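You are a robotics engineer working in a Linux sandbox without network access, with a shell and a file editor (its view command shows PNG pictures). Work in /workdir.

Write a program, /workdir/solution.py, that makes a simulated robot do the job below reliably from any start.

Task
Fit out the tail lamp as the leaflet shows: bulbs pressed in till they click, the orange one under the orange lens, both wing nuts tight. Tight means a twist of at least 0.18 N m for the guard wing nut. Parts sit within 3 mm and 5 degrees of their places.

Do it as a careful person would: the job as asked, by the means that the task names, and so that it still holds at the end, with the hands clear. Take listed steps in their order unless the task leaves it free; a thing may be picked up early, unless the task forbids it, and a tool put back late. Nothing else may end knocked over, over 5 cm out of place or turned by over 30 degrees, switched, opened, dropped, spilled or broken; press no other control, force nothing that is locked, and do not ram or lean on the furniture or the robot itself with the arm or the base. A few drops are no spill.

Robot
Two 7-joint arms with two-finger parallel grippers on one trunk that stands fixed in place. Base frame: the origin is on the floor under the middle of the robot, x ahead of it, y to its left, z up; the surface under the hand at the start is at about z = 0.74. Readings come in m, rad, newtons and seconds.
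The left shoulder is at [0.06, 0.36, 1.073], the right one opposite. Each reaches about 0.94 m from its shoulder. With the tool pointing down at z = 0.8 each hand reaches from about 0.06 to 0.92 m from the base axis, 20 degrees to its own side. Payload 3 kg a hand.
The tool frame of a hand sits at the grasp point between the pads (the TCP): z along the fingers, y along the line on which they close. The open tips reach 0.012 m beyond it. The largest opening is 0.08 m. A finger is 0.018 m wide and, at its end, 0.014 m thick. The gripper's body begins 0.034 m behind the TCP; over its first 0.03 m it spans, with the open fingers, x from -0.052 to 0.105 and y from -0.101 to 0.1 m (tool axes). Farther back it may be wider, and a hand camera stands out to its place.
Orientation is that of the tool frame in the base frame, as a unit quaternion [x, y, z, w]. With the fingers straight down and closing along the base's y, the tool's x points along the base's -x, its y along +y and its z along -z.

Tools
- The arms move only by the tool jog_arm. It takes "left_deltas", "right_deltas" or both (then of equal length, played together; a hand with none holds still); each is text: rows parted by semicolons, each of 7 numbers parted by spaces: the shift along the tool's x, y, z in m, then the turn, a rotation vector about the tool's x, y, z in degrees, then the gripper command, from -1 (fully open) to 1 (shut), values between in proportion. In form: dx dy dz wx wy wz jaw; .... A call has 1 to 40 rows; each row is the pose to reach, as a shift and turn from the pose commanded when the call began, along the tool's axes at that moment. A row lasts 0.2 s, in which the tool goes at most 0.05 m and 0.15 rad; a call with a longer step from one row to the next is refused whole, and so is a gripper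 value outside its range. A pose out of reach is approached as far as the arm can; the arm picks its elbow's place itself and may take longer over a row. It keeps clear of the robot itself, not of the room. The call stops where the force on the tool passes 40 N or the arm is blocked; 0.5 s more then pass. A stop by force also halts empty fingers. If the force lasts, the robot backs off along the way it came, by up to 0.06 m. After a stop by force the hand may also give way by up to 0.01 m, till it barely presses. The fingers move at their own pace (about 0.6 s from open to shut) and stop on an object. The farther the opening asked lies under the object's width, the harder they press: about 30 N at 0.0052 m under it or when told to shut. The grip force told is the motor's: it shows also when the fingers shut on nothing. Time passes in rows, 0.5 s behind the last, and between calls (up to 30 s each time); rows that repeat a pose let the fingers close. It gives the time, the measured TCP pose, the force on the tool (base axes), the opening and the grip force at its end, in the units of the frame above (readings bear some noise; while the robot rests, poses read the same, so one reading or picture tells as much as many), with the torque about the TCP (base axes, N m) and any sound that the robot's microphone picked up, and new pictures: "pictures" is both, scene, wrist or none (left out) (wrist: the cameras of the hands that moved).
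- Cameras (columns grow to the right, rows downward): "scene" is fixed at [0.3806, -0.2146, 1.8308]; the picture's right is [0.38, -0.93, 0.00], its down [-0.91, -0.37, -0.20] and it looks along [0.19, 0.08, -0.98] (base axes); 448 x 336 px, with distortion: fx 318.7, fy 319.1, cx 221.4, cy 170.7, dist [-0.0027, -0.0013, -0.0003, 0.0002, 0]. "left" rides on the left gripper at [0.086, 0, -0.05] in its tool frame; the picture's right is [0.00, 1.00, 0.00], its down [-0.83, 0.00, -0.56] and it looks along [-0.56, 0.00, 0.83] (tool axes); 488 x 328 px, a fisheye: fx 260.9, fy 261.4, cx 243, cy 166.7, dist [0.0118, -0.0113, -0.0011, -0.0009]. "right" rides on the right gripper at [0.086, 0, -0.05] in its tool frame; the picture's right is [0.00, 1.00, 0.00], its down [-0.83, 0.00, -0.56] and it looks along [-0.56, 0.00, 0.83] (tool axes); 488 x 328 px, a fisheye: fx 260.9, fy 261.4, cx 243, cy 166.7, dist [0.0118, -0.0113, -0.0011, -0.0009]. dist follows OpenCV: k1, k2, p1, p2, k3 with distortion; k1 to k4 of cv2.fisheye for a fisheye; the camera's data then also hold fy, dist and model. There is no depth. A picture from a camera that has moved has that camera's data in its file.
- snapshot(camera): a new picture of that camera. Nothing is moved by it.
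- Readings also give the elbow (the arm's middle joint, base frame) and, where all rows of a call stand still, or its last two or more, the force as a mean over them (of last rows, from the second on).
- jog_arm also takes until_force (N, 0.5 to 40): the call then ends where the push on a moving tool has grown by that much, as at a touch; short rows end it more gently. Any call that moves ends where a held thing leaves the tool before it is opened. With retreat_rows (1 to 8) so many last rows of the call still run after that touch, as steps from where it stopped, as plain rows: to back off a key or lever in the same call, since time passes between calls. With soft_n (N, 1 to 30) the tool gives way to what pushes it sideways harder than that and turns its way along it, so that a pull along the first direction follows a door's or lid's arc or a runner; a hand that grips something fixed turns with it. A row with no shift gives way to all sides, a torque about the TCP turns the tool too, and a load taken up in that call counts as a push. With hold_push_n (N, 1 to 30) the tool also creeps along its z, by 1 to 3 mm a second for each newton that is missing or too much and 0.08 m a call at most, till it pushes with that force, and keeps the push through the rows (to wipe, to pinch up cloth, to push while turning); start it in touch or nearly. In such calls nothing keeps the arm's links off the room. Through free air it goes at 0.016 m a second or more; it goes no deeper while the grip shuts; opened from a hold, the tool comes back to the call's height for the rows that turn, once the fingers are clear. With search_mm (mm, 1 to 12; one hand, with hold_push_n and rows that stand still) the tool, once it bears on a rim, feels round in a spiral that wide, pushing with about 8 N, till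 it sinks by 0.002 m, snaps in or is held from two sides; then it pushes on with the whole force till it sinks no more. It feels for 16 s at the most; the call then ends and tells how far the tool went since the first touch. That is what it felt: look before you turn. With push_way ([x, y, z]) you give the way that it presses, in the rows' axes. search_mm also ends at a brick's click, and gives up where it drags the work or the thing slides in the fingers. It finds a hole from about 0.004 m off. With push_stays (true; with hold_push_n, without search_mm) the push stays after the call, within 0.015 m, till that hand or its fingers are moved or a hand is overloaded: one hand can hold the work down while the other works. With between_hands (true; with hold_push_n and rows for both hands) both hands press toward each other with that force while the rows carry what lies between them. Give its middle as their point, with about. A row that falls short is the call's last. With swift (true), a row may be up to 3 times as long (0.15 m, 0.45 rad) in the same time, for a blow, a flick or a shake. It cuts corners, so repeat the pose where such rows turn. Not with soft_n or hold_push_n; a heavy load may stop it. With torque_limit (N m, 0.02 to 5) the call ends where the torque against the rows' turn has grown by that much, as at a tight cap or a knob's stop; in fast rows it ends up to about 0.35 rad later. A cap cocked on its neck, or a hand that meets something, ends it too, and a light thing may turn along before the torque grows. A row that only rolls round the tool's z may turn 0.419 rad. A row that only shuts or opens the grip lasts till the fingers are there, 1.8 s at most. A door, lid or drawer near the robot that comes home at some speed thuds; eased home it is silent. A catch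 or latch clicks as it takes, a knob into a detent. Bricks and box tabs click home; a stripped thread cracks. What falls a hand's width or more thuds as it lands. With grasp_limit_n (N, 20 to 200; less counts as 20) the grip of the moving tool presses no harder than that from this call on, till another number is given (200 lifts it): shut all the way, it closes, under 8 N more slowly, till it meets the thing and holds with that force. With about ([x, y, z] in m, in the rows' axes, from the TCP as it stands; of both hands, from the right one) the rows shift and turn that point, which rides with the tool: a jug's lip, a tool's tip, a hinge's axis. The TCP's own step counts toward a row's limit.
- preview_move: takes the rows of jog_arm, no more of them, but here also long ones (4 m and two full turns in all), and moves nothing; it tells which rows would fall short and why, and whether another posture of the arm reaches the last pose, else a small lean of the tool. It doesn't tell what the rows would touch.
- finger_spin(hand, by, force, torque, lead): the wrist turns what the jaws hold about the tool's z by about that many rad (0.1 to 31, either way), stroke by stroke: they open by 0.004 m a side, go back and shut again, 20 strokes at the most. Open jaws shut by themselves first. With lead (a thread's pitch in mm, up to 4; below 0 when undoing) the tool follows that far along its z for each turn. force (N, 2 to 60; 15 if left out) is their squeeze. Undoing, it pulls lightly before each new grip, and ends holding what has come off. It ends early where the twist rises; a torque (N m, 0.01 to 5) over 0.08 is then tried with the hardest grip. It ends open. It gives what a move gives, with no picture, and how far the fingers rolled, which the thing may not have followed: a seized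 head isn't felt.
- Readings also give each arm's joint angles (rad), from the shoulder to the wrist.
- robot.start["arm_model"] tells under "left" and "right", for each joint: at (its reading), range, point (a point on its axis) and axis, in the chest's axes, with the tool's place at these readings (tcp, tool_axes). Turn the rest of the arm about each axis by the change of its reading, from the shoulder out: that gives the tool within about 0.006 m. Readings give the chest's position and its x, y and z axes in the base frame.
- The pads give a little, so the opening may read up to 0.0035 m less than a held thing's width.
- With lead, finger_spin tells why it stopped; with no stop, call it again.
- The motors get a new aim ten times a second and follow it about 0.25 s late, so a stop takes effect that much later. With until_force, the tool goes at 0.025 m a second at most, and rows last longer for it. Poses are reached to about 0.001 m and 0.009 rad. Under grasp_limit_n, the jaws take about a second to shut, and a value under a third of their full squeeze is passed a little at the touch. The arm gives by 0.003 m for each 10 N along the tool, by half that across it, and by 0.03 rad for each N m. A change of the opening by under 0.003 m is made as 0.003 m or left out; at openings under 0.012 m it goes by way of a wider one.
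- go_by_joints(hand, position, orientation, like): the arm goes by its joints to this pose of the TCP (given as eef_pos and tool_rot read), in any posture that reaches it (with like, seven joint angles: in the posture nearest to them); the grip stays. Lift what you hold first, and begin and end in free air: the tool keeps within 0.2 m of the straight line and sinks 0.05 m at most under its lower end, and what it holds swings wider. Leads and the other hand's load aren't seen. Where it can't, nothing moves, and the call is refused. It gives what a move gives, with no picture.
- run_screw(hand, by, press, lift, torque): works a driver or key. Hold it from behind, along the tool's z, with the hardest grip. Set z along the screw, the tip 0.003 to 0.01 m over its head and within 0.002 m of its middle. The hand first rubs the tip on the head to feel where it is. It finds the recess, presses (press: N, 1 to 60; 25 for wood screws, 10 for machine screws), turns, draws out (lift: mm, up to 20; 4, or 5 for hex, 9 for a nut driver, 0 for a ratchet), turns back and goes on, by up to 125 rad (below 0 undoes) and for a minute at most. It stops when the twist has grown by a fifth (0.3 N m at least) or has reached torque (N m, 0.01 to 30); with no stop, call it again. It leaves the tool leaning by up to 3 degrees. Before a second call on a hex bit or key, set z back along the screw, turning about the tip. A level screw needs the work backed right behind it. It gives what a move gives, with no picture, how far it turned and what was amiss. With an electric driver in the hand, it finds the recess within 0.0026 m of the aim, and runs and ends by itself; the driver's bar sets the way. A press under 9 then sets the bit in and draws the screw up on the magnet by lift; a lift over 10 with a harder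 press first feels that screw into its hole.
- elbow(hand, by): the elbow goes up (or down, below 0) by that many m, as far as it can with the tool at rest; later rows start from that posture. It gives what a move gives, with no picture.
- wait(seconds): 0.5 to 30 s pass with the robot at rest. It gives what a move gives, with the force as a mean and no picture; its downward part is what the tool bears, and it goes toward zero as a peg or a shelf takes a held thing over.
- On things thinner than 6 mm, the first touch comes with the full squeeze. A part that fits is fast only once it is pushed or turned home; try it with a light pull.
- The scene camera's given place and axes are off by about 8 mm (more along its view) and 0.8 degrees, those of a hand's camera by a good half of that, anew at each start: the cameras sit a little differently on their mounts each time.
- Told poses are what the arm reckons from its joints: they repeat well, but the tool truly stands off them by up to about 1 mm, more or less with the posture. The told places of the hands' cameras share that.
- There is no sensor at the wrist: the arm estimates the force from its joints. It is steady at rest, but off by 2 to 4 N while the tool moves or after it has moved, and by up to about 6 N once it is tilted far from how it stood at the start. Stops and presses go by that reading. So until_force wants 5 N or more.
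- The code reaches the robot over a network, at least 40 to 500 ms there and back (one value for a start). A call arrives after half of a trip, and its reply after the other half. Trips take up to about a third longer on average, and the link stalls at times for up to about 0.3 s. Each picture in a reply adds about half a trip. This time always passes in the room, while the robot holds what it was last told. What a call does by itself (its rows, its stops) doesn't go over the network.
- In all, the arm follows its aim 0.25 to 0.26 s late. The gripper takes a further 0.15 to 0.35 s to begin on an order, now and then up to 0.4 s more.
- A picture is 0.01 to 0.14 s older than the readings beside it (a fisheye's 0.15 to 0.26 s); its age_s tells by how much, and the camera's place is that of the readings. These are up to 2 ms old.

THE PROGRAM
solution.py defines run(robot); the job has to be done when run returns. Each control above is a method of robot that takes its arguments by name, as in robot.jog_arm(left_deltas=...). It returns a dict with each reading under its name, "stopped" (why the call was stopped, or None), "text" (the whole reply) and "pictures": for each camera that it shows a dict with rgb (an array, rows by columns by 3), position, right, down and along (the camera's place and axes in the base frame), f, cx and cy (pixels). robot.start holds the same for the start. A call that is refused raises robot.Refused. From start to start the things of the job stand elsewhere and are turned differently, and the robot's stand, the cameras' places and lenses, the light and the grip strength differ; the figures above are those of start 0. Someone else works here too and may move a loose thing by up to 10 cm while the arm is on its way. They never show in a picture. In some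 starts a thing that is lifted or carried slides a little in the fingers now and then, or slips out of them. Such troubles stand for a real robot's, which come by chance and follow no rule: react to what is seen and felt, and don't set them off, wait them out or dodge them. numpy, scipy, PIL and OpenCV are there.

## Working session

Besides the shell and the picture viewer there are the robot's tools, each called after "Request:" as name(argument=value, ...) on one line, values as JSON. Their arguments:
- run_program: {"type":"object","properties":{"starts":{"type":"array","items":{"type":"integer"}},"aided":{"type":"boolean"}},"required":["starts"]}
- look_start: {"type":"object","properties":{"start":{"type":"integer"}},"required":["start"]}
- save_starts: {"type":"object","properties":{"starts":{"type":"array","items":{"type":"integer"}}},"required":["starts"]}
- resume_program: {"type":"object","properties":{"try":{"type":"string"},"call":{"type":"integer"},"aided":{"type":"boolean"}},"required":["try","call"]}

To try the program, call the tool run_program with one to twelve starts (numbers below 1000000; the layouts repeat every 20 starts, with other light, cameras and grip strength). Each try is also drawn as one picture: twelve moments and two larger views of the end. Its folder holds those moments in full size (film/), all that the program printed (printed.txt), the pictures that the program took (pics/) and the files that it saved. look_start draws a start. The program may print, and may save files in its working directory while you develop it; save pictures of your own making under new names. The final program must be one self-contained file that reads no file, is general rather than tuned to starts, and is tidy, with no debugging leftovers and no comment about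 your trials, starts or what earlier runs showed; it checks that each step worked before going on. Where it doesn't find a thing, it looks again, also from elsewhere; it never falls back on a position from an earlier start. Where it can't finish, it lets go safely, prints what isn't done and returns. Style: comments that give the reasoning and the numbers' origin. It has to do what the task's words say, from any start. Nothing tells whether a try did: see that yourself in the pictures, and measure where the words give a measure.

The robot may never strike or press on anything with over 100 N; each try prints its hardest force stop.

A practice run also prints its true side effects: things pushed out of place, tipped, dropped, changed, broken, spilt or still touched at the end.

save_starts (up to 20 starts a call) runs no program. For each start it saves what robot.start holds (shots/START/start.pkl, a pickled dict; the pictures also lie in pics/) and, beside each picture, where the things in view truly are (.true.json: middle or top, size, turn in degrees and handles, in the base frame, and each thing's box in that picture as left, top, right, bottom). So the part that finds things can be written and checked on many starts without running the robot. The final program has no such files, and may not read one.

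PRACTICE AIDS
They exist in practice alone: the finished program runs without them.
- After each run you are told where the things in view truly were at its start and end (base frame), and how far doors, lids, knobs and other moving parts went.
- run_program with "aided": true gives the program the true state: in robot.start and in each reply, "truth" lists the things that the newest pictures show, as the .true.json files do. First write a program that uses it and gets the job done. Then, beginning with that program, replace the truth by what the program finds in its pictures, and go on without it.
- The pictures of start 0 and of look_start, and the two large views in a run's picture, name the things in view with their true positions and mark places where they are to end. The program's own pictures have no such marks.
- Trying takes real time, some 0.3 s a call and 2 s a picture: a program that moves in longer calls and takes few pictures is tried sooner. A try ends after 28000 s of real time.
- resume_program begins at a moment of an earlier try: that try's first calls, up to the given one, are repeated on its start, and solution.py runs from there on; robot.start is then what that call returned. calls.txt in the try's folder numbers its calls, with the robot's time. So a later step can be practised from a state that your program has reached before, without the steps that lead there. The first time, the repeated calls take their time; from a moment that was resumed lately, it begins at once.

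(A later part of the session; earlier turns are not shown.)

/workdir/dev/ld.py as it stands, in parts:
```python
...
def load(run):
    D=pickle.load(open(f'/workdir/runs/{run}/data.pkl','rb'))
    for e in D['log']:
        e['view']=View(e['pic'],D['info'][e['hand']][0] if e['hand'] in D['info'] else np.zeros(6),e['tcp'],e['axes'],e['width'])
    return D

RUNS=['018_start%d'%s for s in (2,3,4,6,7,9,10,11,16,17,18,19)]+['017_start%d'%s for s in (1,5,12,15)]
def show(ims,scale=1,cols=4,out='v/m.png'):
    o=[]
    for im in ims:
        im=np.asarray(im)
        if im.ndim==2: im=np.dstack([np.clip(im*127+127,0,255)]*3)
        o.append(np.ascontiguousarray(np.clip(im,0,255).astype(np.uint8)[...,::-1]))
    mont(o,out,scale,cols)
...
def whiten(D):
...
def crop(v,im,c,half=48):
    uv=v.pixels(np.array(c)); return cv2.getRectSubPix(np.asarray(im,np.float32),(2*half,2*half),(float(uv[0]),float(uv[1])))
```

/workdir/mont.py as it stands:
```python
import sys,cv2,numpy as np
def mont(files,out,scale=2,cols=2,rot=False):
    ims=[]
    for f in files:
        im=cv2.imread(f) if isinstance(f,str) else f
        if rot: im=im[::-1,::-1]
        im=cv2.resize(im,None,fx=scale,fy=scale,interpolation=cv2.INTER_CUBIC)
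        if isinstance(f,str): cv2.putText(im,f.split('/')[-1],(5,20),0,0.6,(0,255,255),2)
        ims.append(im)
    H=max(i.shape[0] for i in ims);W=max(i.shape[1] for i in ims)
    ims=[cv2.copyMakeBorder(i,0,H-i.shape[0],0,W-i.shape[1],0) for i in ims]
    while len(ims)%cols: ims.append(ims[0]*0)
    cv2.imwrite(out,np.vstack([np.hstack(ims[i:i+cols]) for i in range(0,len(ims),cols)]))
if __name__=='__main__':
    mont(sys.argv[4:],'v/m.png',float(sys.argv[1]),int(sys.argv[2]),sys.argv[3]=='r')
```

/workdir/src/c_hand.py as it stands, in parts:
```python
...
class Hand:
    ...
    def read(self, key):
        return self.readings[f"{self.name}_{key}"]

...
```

View /workdir/v/m.png

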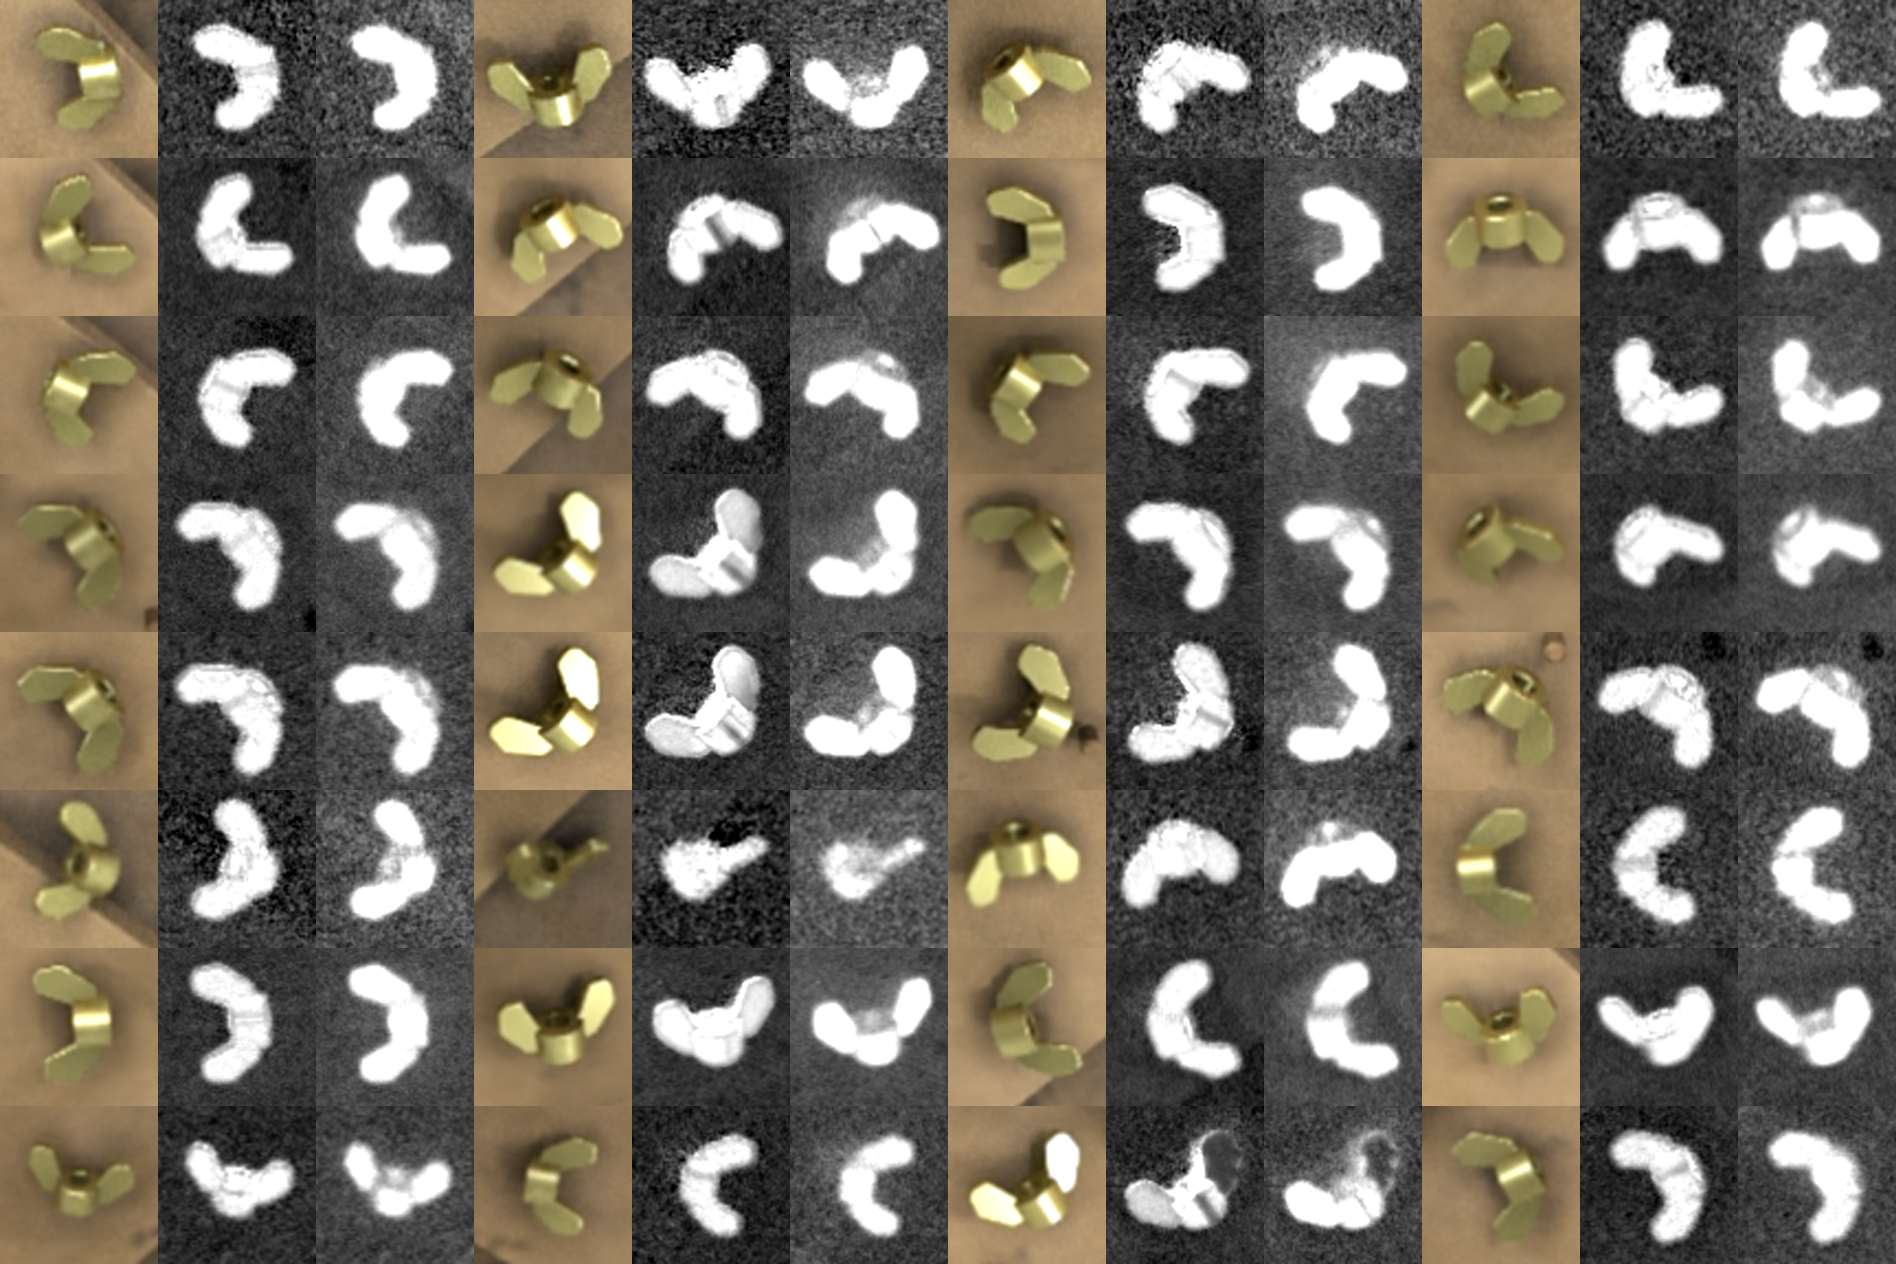

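```bash
cd /workdir && cat > t1.py <<'E'
exec(open('dev/ld.py').read())
ims=[]
for r in RUNS[:12]:
    D=whiten(load(r))
    es=[e for e in D['log'] if e['tag'][0]=='close' and 'clear' in e['tag'][1]]
    for e in es[:6:2]+es[1:2]:
        v=e['view']; l=np.log(v.rgb+3); a=l[...,0]-l[...,1]; b=l[...,1]-l[...,2]
        c=e['tag'][2]
        ims+= [crop(v,v.rgb*1.3,c,52), crop(v,(0.13-a-b)*5,c,52), crop(v,np.log(v.rgb[...,2]/D['lev_left'])-0.5,c,52)]
show(ims[:108],1.5,12)
E
python t1.py
```

```text
/workdir/t1.py:9: RuntimeWarning: divide by zero encountered in log
  ims+= [crop(v,v.rgb*1.3,c,52), crop(v,(0.13-a-b)*5,c,52), crop(v,np.log(v.rgb[...,2]/D['lev_left'])-0.5,c,52)]
```

View /workdir/v/m.png

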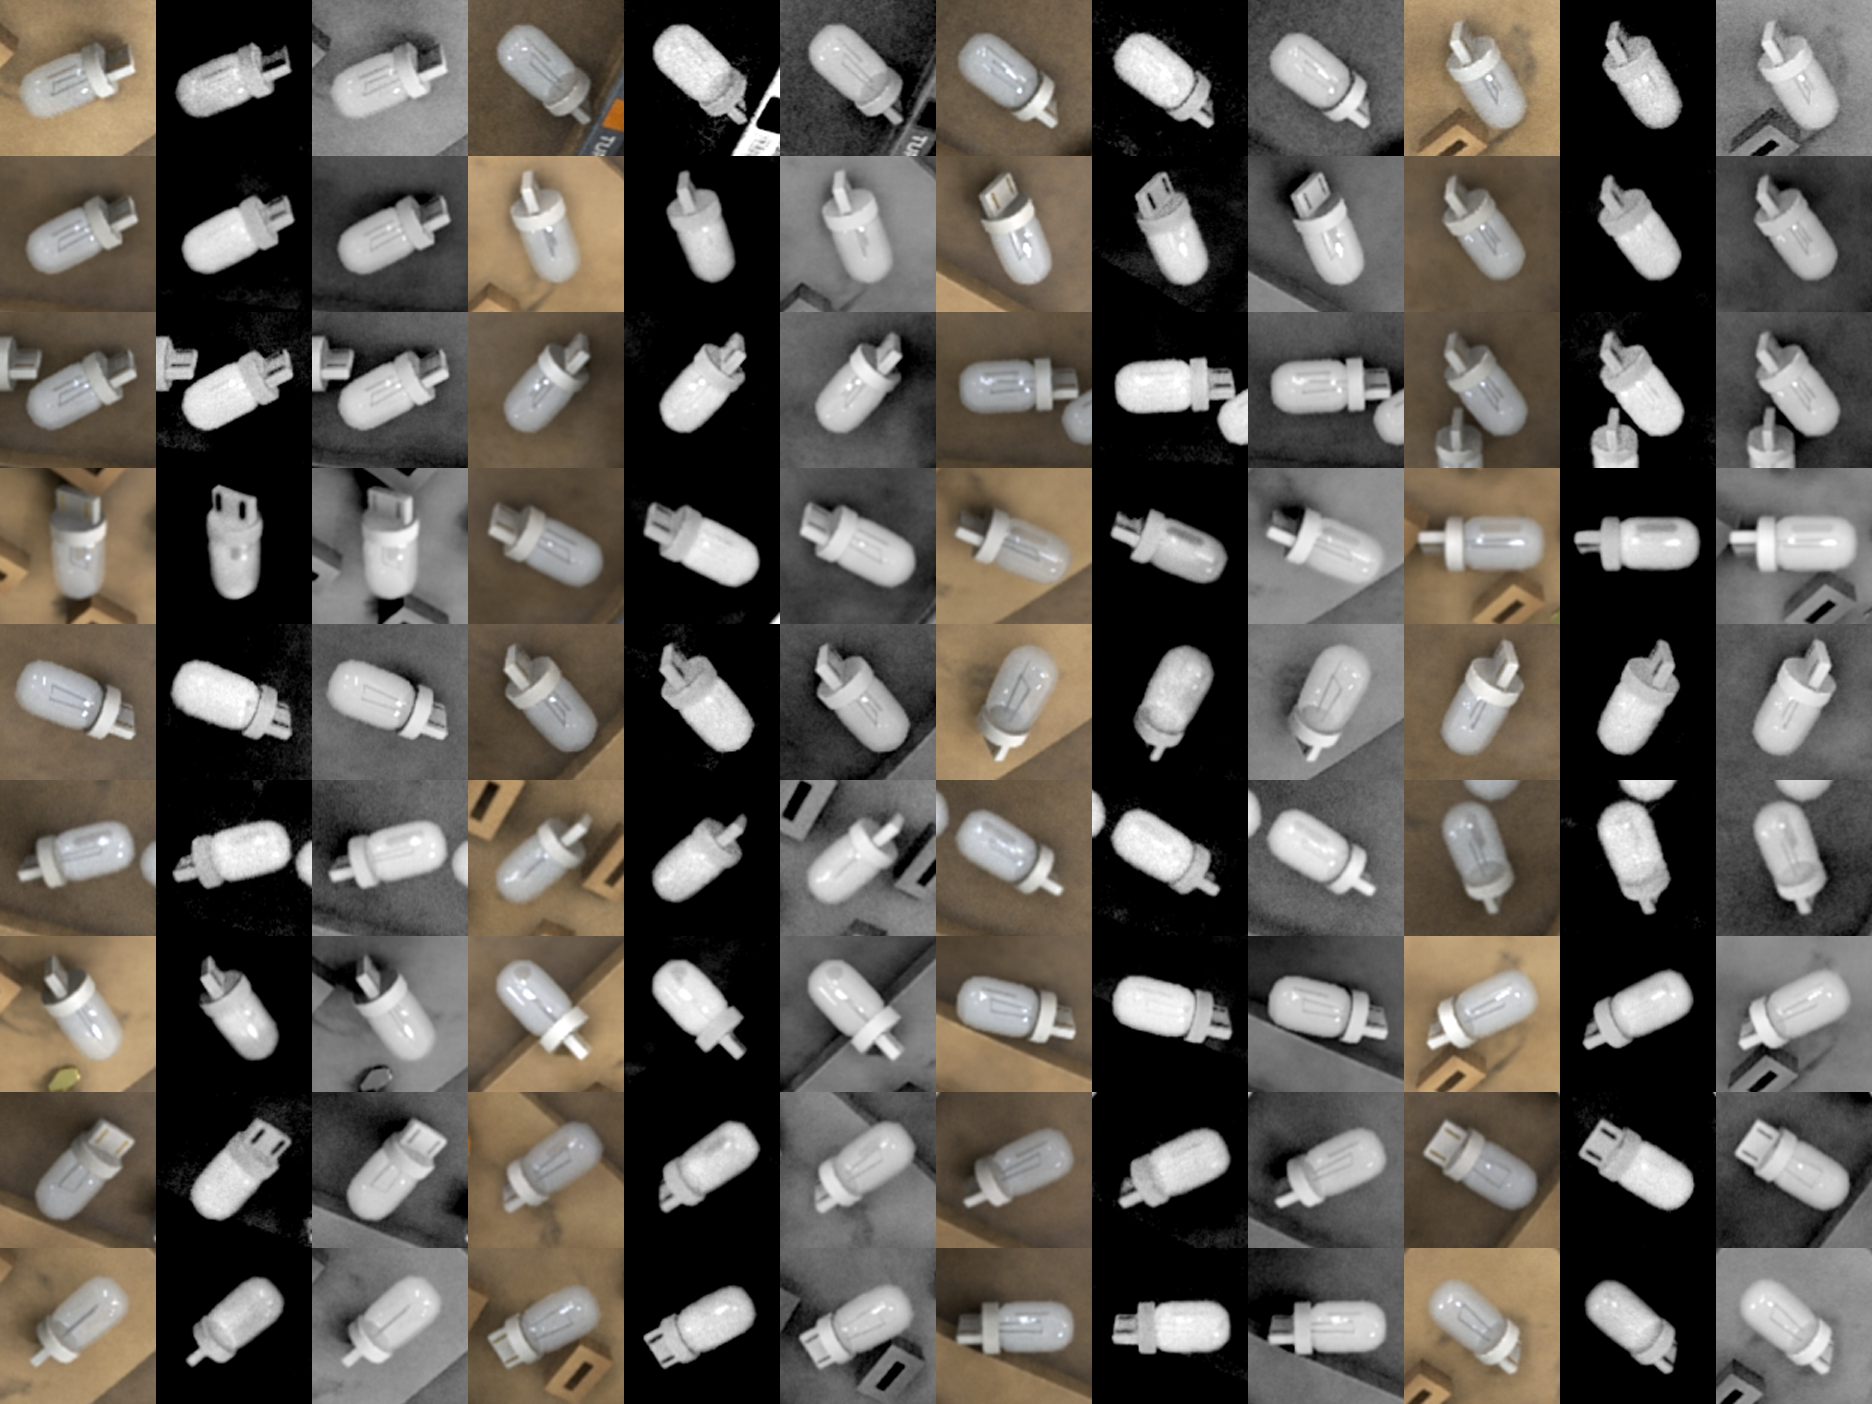

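```bash
cd /workdir && cat > t1.py <<'E'
exec(open('dev/ld.py').read())
ims=[]
for r in RUNS[:6]:
    D=whiten(load(r))
    es=[e for e in D['log'] if e['tag'][0]=='close' and 'bowl' in e['tag'][1]]
    for e in es[:8:2]+es[1:4:2]:
        v=e['view']; l=np.log(v.rgb+3); a=l[...,0]-l[...,1]; b=l[...,1]-l[...,2]
        c=e['tag'][2]
        ims+= [crop(v,v.rgb*1.3,c,76), crop(v,(0.16-a-b)*5,c,76)]
show(ims[:108],1.05,12)
E
python t1.py
```

```text
(no output)
```

View /workdir/v/m.png

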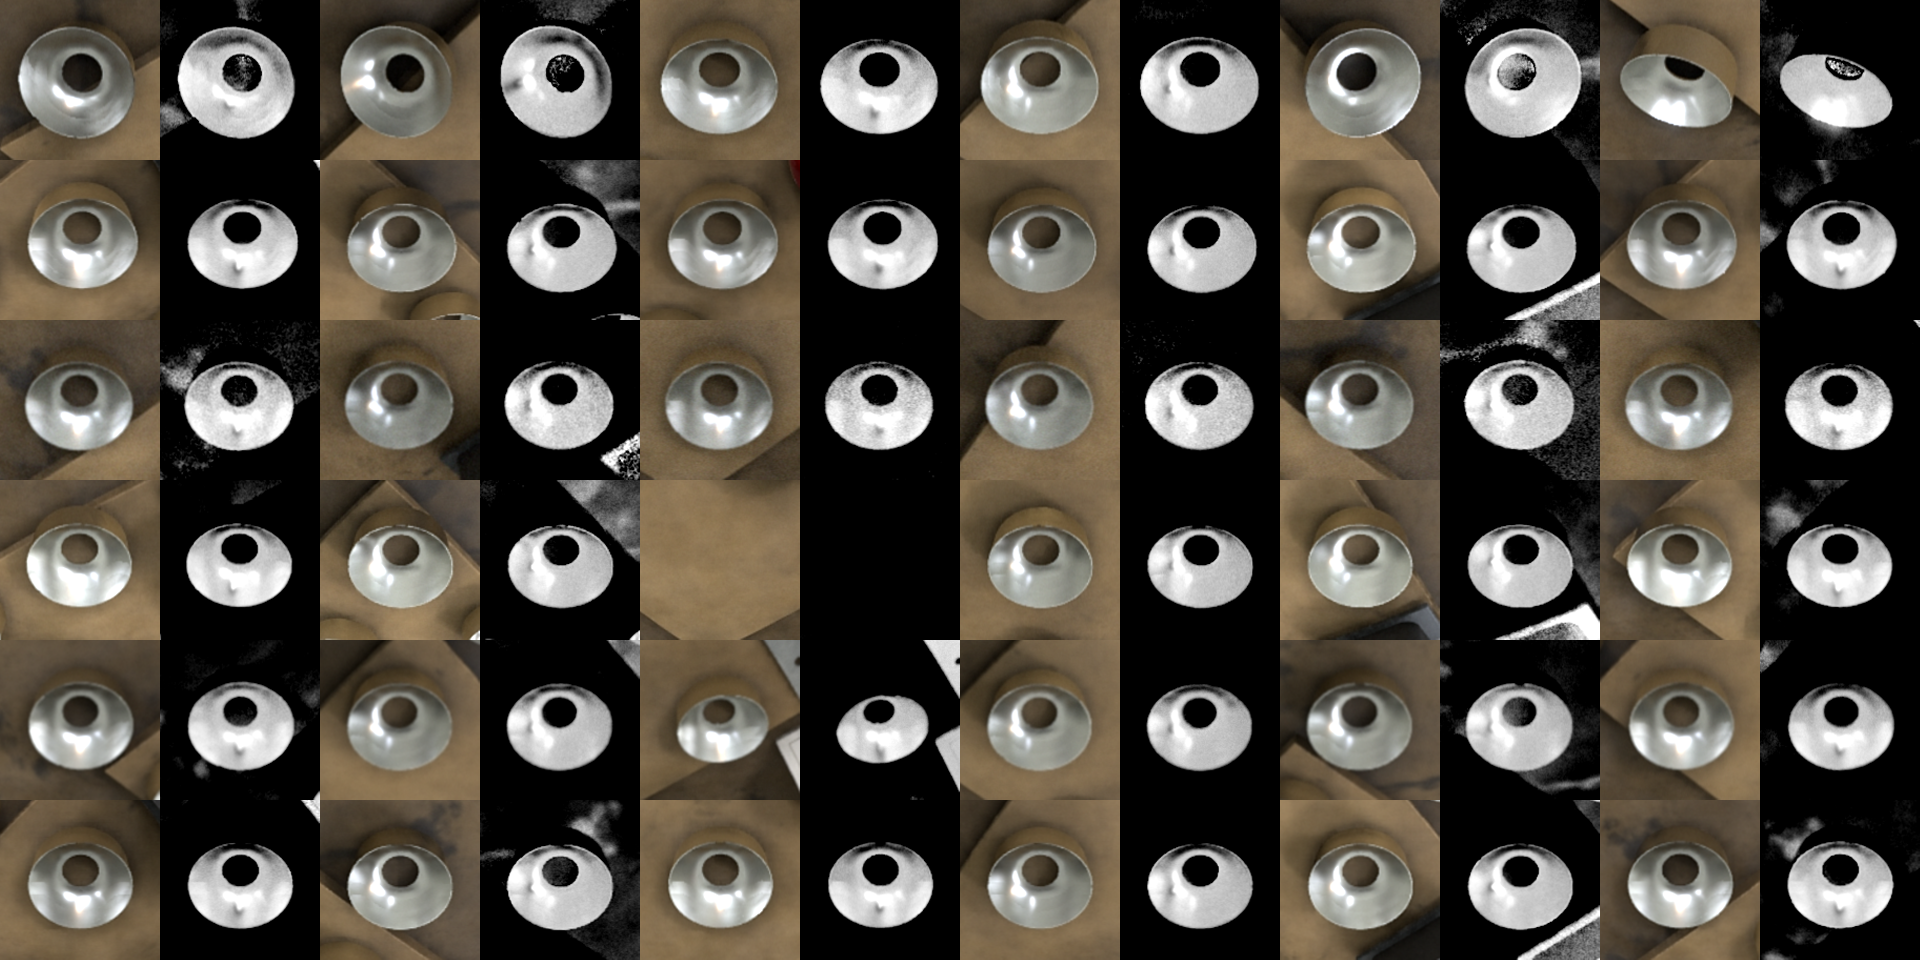

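```bash
cd /workdir && ls runs; for r in 005 006 007 008; do ls runs/${r}_start0/pics/*.png | tr '\n' ' '; echo; done
```

```text
002_start1
003_start0
004_start0
005_start0
006_start0
007_start0
008_start0
009_start0
010_start0
011_start0
012_start0
013_start0
014_start0
015_start0
016_start0
017_start1
017_start12
017_start15
017_start5
018_start10
018_start11
018_start16
018_start17
018_start18
018_start19
018_start2
018_start3
018_start4
018_start6
018_start7
018_start9
runs/005_start0/pics/000_left.png runs/005_start0/pics/000_right.png runs/005_start0/pics/000_scene.png runs/005_start0/pics/032_left.png runs/005_start0/pics/034_left.png runs/005_start0/pics/038_left.png runs/005_start0/pics/048_left.png runs/005_start0/pics/057_right.png runs/005_start0/pics/065_right.png runs/005_start0/pics/066_left.png runs/005_start0/pics/068_right.png runs/005_start0/pics/069_left.png runs/005_start0/pics/072_left.png runs/005_start0/pics/074_right.png runs/005_start0/pics/076_left.png runs/005_start0/pics/079_left.png 
runs/006_start0/pics/000_left.png runs/006_start0/pics/000_right.png runs/006_start0/pics/000_scene.png runs/006_start0/pics/004_right.png runs/006_start0/pics/008_right.png runs/006_start0/pics/013_right.png runs/006_start0/pics/049_left.png runs/006_start0/pics/052_left.png runs/006_start0/pics/055_left.png runs/006_start0/pics/064_left.png runs/006_start0/pics/071_right.png runs/006_start0/pics/080_right.png runs/006_start0/pics/081_left.png runs/006_start0/pics/083_right.png runs/006_start0/pics/084_left.png runs/006_start0/pics/086_left.png runs/006_start0/pics/088_right.png runs/006_start0/pics/091_left.png runs/006_start0/pics/093_left.png 
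runs/007_start0/pics/094_left.png runs/007_start0/pics/108_right.png runs/007_start0/pics/117_right.png runs/007_start0/pics/123_right.png runs/007_start0/pics/126_right.png runs/007_start0/pics/128_right.png runs/007_start0/pics/131_right.png 
runs/008_start0/pics/132_right.png runs/008_start0/pics/149_right.png runs/008_start0/pics/153_right.png runs/008_start0/pics/164_right.png runs/008_start0/pics/169_right.png runs/008_start0/pics/180_right.png runs/008_start0/pics/185_right.png runs/008_start0/pics/200_right.png runs/008_start0/pics/204_right.png runs/008_start0/pics/220_right.png runs/008_start0/pics/224_right.png runs/008_start0/pics/239_right.png runs/008_start0/pics/244_right.png runs/008_start0/pics/260_left.png runs/008_start0/pics/264_left.png runs/008_start0/pics/268_left.png runs/008_start0/pics/271_right.png runs/008_start0/pics/282_scene.png 
```

```bash
cd /workdir && python mont.py 1 4 n runs/006_start0/pics/0{64_left,71_right,80_right,81_left,83_right,84_left,86_left,88_right,91_left,93_left}.png runs/007_start0/pics/{094_left,108_right}.png runs/008_start0/pics/{149_right,153_right,164_right,169_right,180_right,185_right,260_left,271_right}.png
```

```text
(no output)
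```

View /workdir/v/m.png

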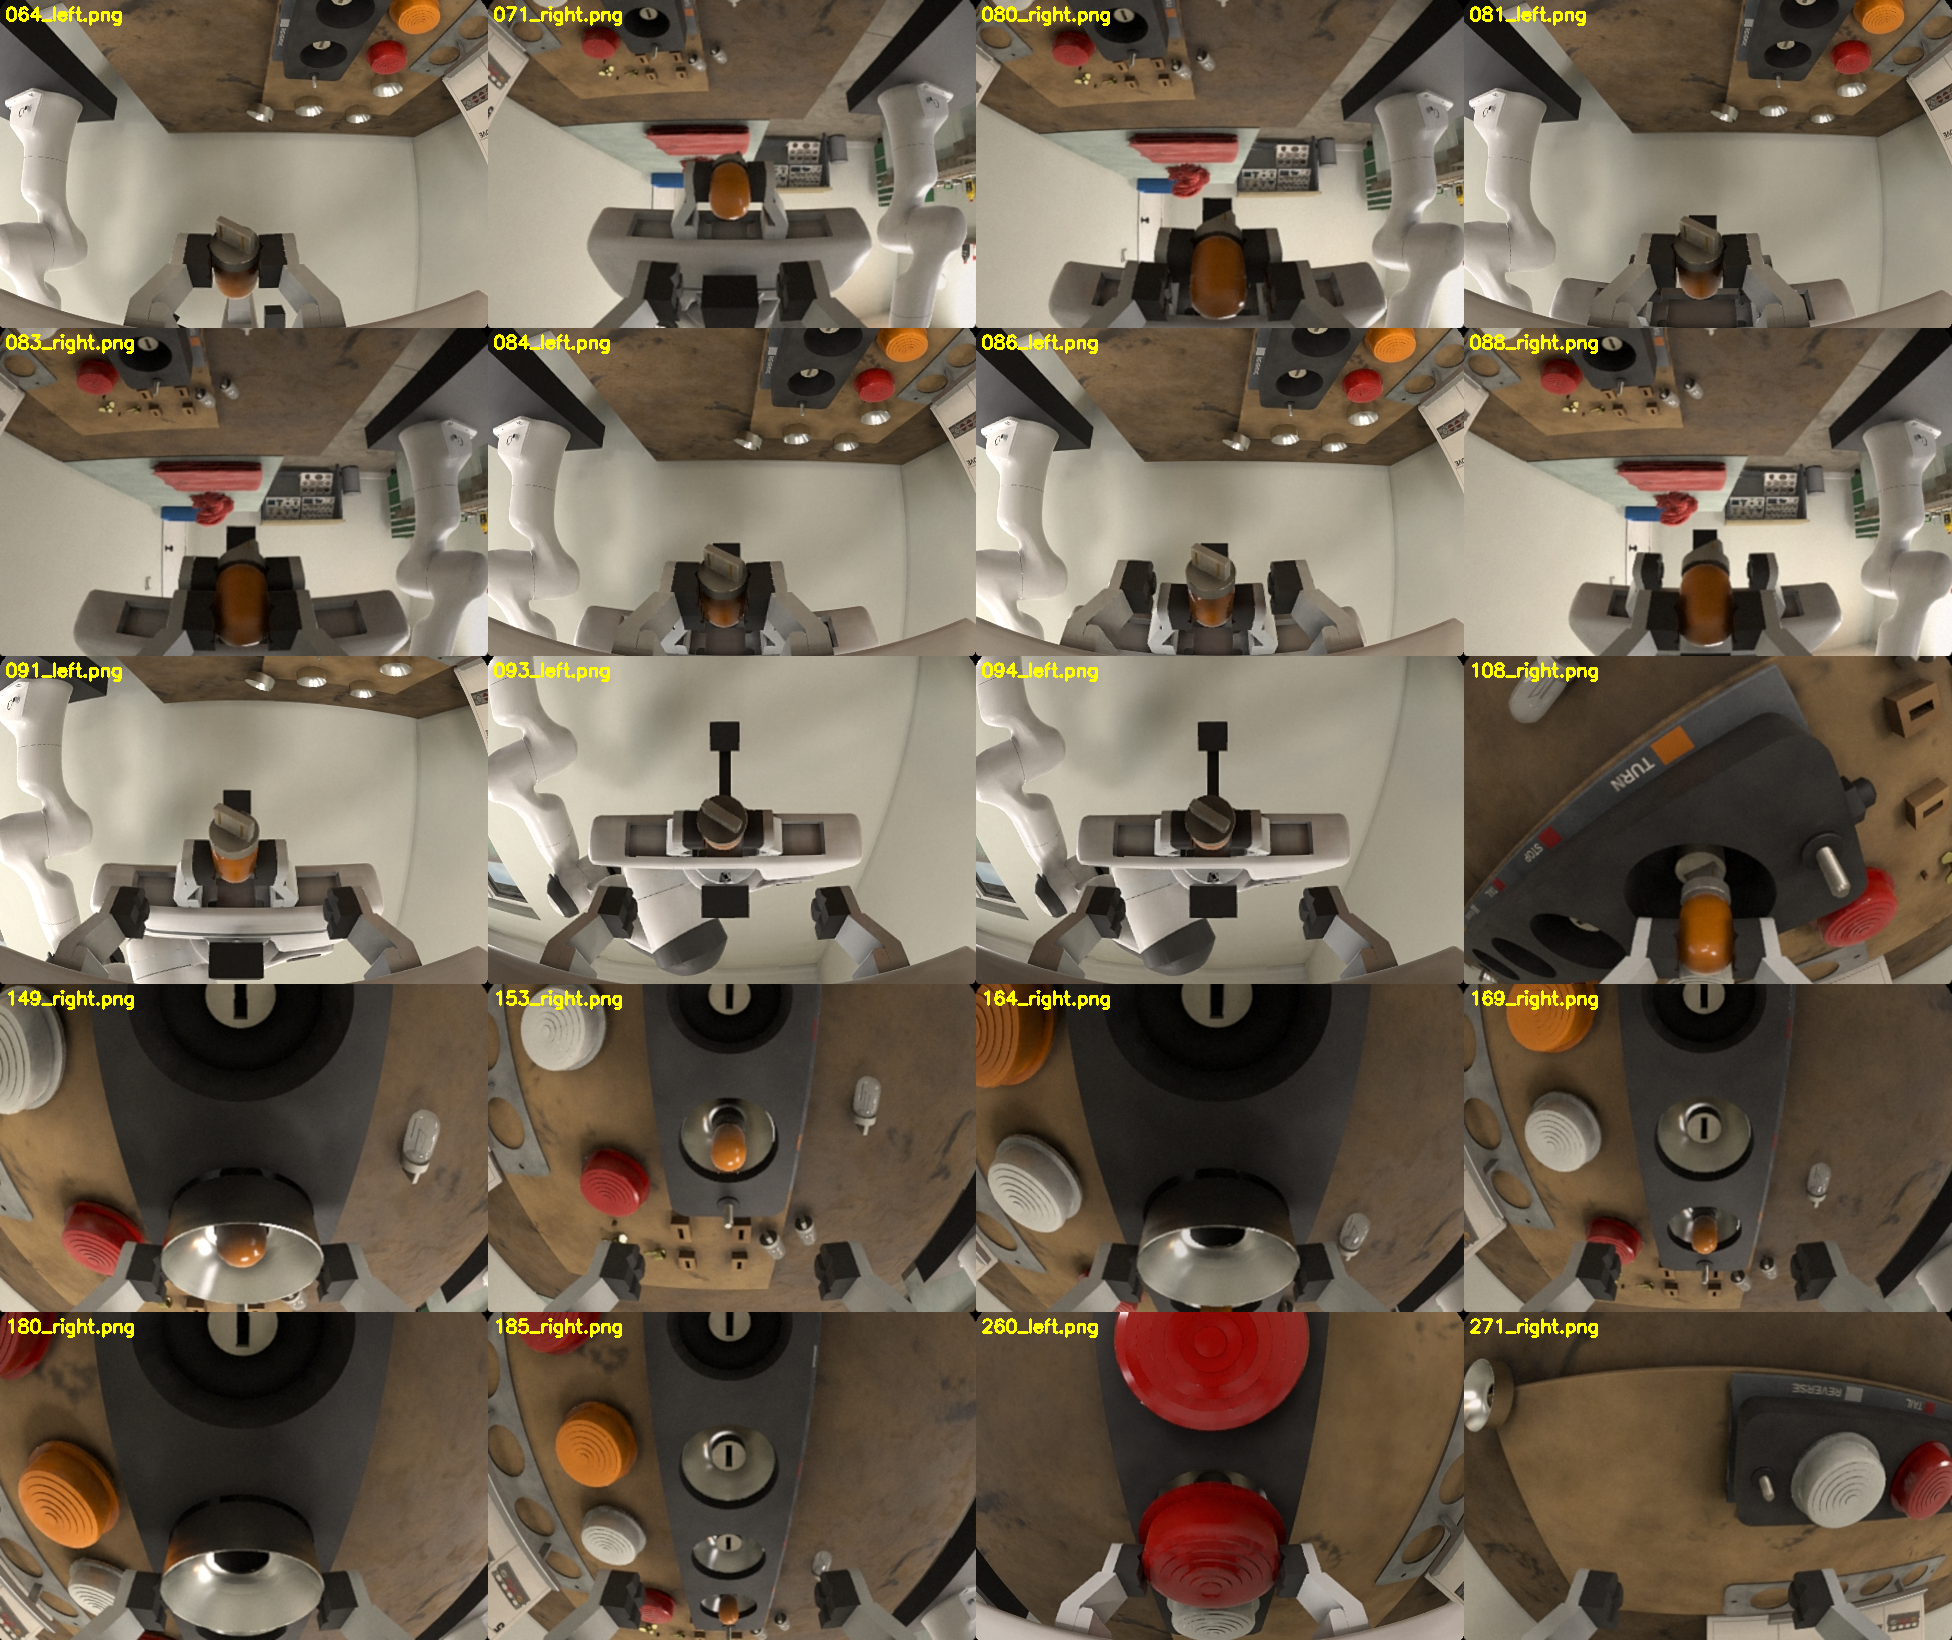

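```bash
cd /workdir && python - <<'E'
import pickle,numpy as np
from scipy.spatial.transform import Rotation
np.set_printoptions(precision=4,suppress=True)
for s in range(0,20,2):
    st=pickle.load(open(f'shots/{s}/start.pkl','rb'))
    for h in ('left',):
        R=Rotation.from_quat(st[h+'_tool_rot']).as_matrix(); p=st['pictures'][h]
        print(s,h,R.T@(np.array(p['position'])-st[h+'_eef_pos']),R.T@p['along'],R.T@p['right'],p['f'],p['cx'],p['cy'],p['rgb'].shape,st['chest position'])
print(st.keys()); print(st['arm_model']['left'].keys() if isinstance(st['arm_model']['left'],dict) else st['arm_model']['left'])
import pprint; pprint.pprint(st['arm_model']['left'],width=200)
E
```

```text
0 left [ 0.0867  0.0001 -0.0492] [-0.5625  0.0013  0.8268] [0.0023 1.     0.    ] 260.9 243.0 166.7 (328, 488, 3) [-0.0, -0.0001, 1.0731]
2 left [ 0.0858  0.0008 -0.0493] [-0.5615 -0.0005  0.8274] [-0.001   1.     -0.0002] 260.9 243.0 166.7 (328, 488, 3) [-0.0001, -0.0, 1.0731]
4 left [ 0.0857 -0.0001 -0.0488] [-0.5632  0.0009  0.8264] [-0.0003  1.     -0.0012] 260.9 243.0 166.7 (328, 488, 3) [-0.0, -0.0001, 1.0731]
6 left [ 0.0867  0.0002 -0.0492] [-0.5622  0.0015  0.827 ] [ 0.0011  1.     -0.0009] 260.9 243.0 166.7 (328, 488, 3) [0.0, 0.0001, 1.0731]
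8 left [ 0.086  -0.0004 -0.0494] [-0.5615 -0.0012  0.8275] [-0.001   1.      0.0008] 260.9 243.0 166.7 (328, 488, 3) [-0.0, 0.0001, 1.0729]
10 left [ 0.0866  0.0006 -0.0494] [-0.562   0.0016  0.8272] [ 0.002   1.     -0.0005] 260.9 243.0 166.7 (328, 488, 3) [0.0001, 0.0, 1.0729]
12 left [ 0.0855  0.0002 -0.0492] [-0.5615 -0.0006  0.8274] [-0.0009  1.      0.0001] 260.9 243.0 166.7 (328, 488, 3) [-0.0, -0.0001, 1.0729]
14 left [ 0.0862 -0.0008 -0.049 ] [-0.5624 -0.0003  0.8269] [-0.0006  1.      0.    ] 260.9 243.0 166.7 (328, 488, 3) [0.0, 0.0, 1.073]
16 left [ 0.0868  0.0005 -0.0495] [-0.5629 -0.0015  0.8266] [-0.001   1.      0.0011] 260.9 243.0 166.7 (328, 488, 3) [0.0001, 0.0, 1.0731]
18 left [ 0.0857  0.0006 -0.0495] [-0.5637  0.0004  0.826 ] [-0.0006  1.     -0.0008] 260.9 243.0 166.7 (328, 488, 3) [-0.0, -0.0, 1.0729]
dict_keys(['stopped', 'text', 'time', 'left_eef_pos', 'left_tool_rot', 'left_contact_force', 'left_wrist_torque', 'left_gripper_width', 'left_finger_force', 'left_joint angles', 'left_elbow', 'right_eef_pos', 'right_tool_rot', 'right_contact_force', 'right_wrist_torque', 'right_gripper_width', 'right_finger_force', 'right_joint angles', 'right_elbow', 'chest position', 'chest axes', 'pictures', 'arm_model'])
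dict_keys(['at', 'range', 'point', 'axis', 'slides', 'tcp', 'tool_axes'])
{'at': [0.10908, 0.17523, 0.06877, 1.90922, -0.01431, 1.05784, 0.18413],
 'axis': [[0.0, 0.0, -1.0], [0.1089, 0.9941, 0.0], [-0.1732, 0.019, -0.9847], [0.1759, 0.9843, -0.012], [-0.8565, 0.1591, 0.491], [0.1828, 0.9831, 0.0004], [0.0001, -0.0005, 1.0]],
 'point': [[0.06, 0.36, 0.0], [0.06, 0.36, 0.0], [0.1147, 0.354, 0.3112], [0.1947, 0.3395, 0.2968], [0.5636, 0.2722, 0.1801], [0.5636, 0.2722, 0.1801], [0.6501, 0.2561, 0.0731]],
 'range': [[-2.86234, 2.86234], [-1.72788, 1.72788], [-2.86234, 2.86234], [0.10472, 3.03687], [-2.86234, 2.86234], [-0.57596, 3.12414], [-3.64774, 2.07694]],
 'slides': [False, False, False, False, False, False, False],
 'tcp': [0.6501, 0.2562, -0.0269],
 'tool_axes': [[-1.0, -0.0003, 0.0001], [-0.0003, 1.0, 0.0005], [-0.0001, 0.0005, -1.0]]}
```

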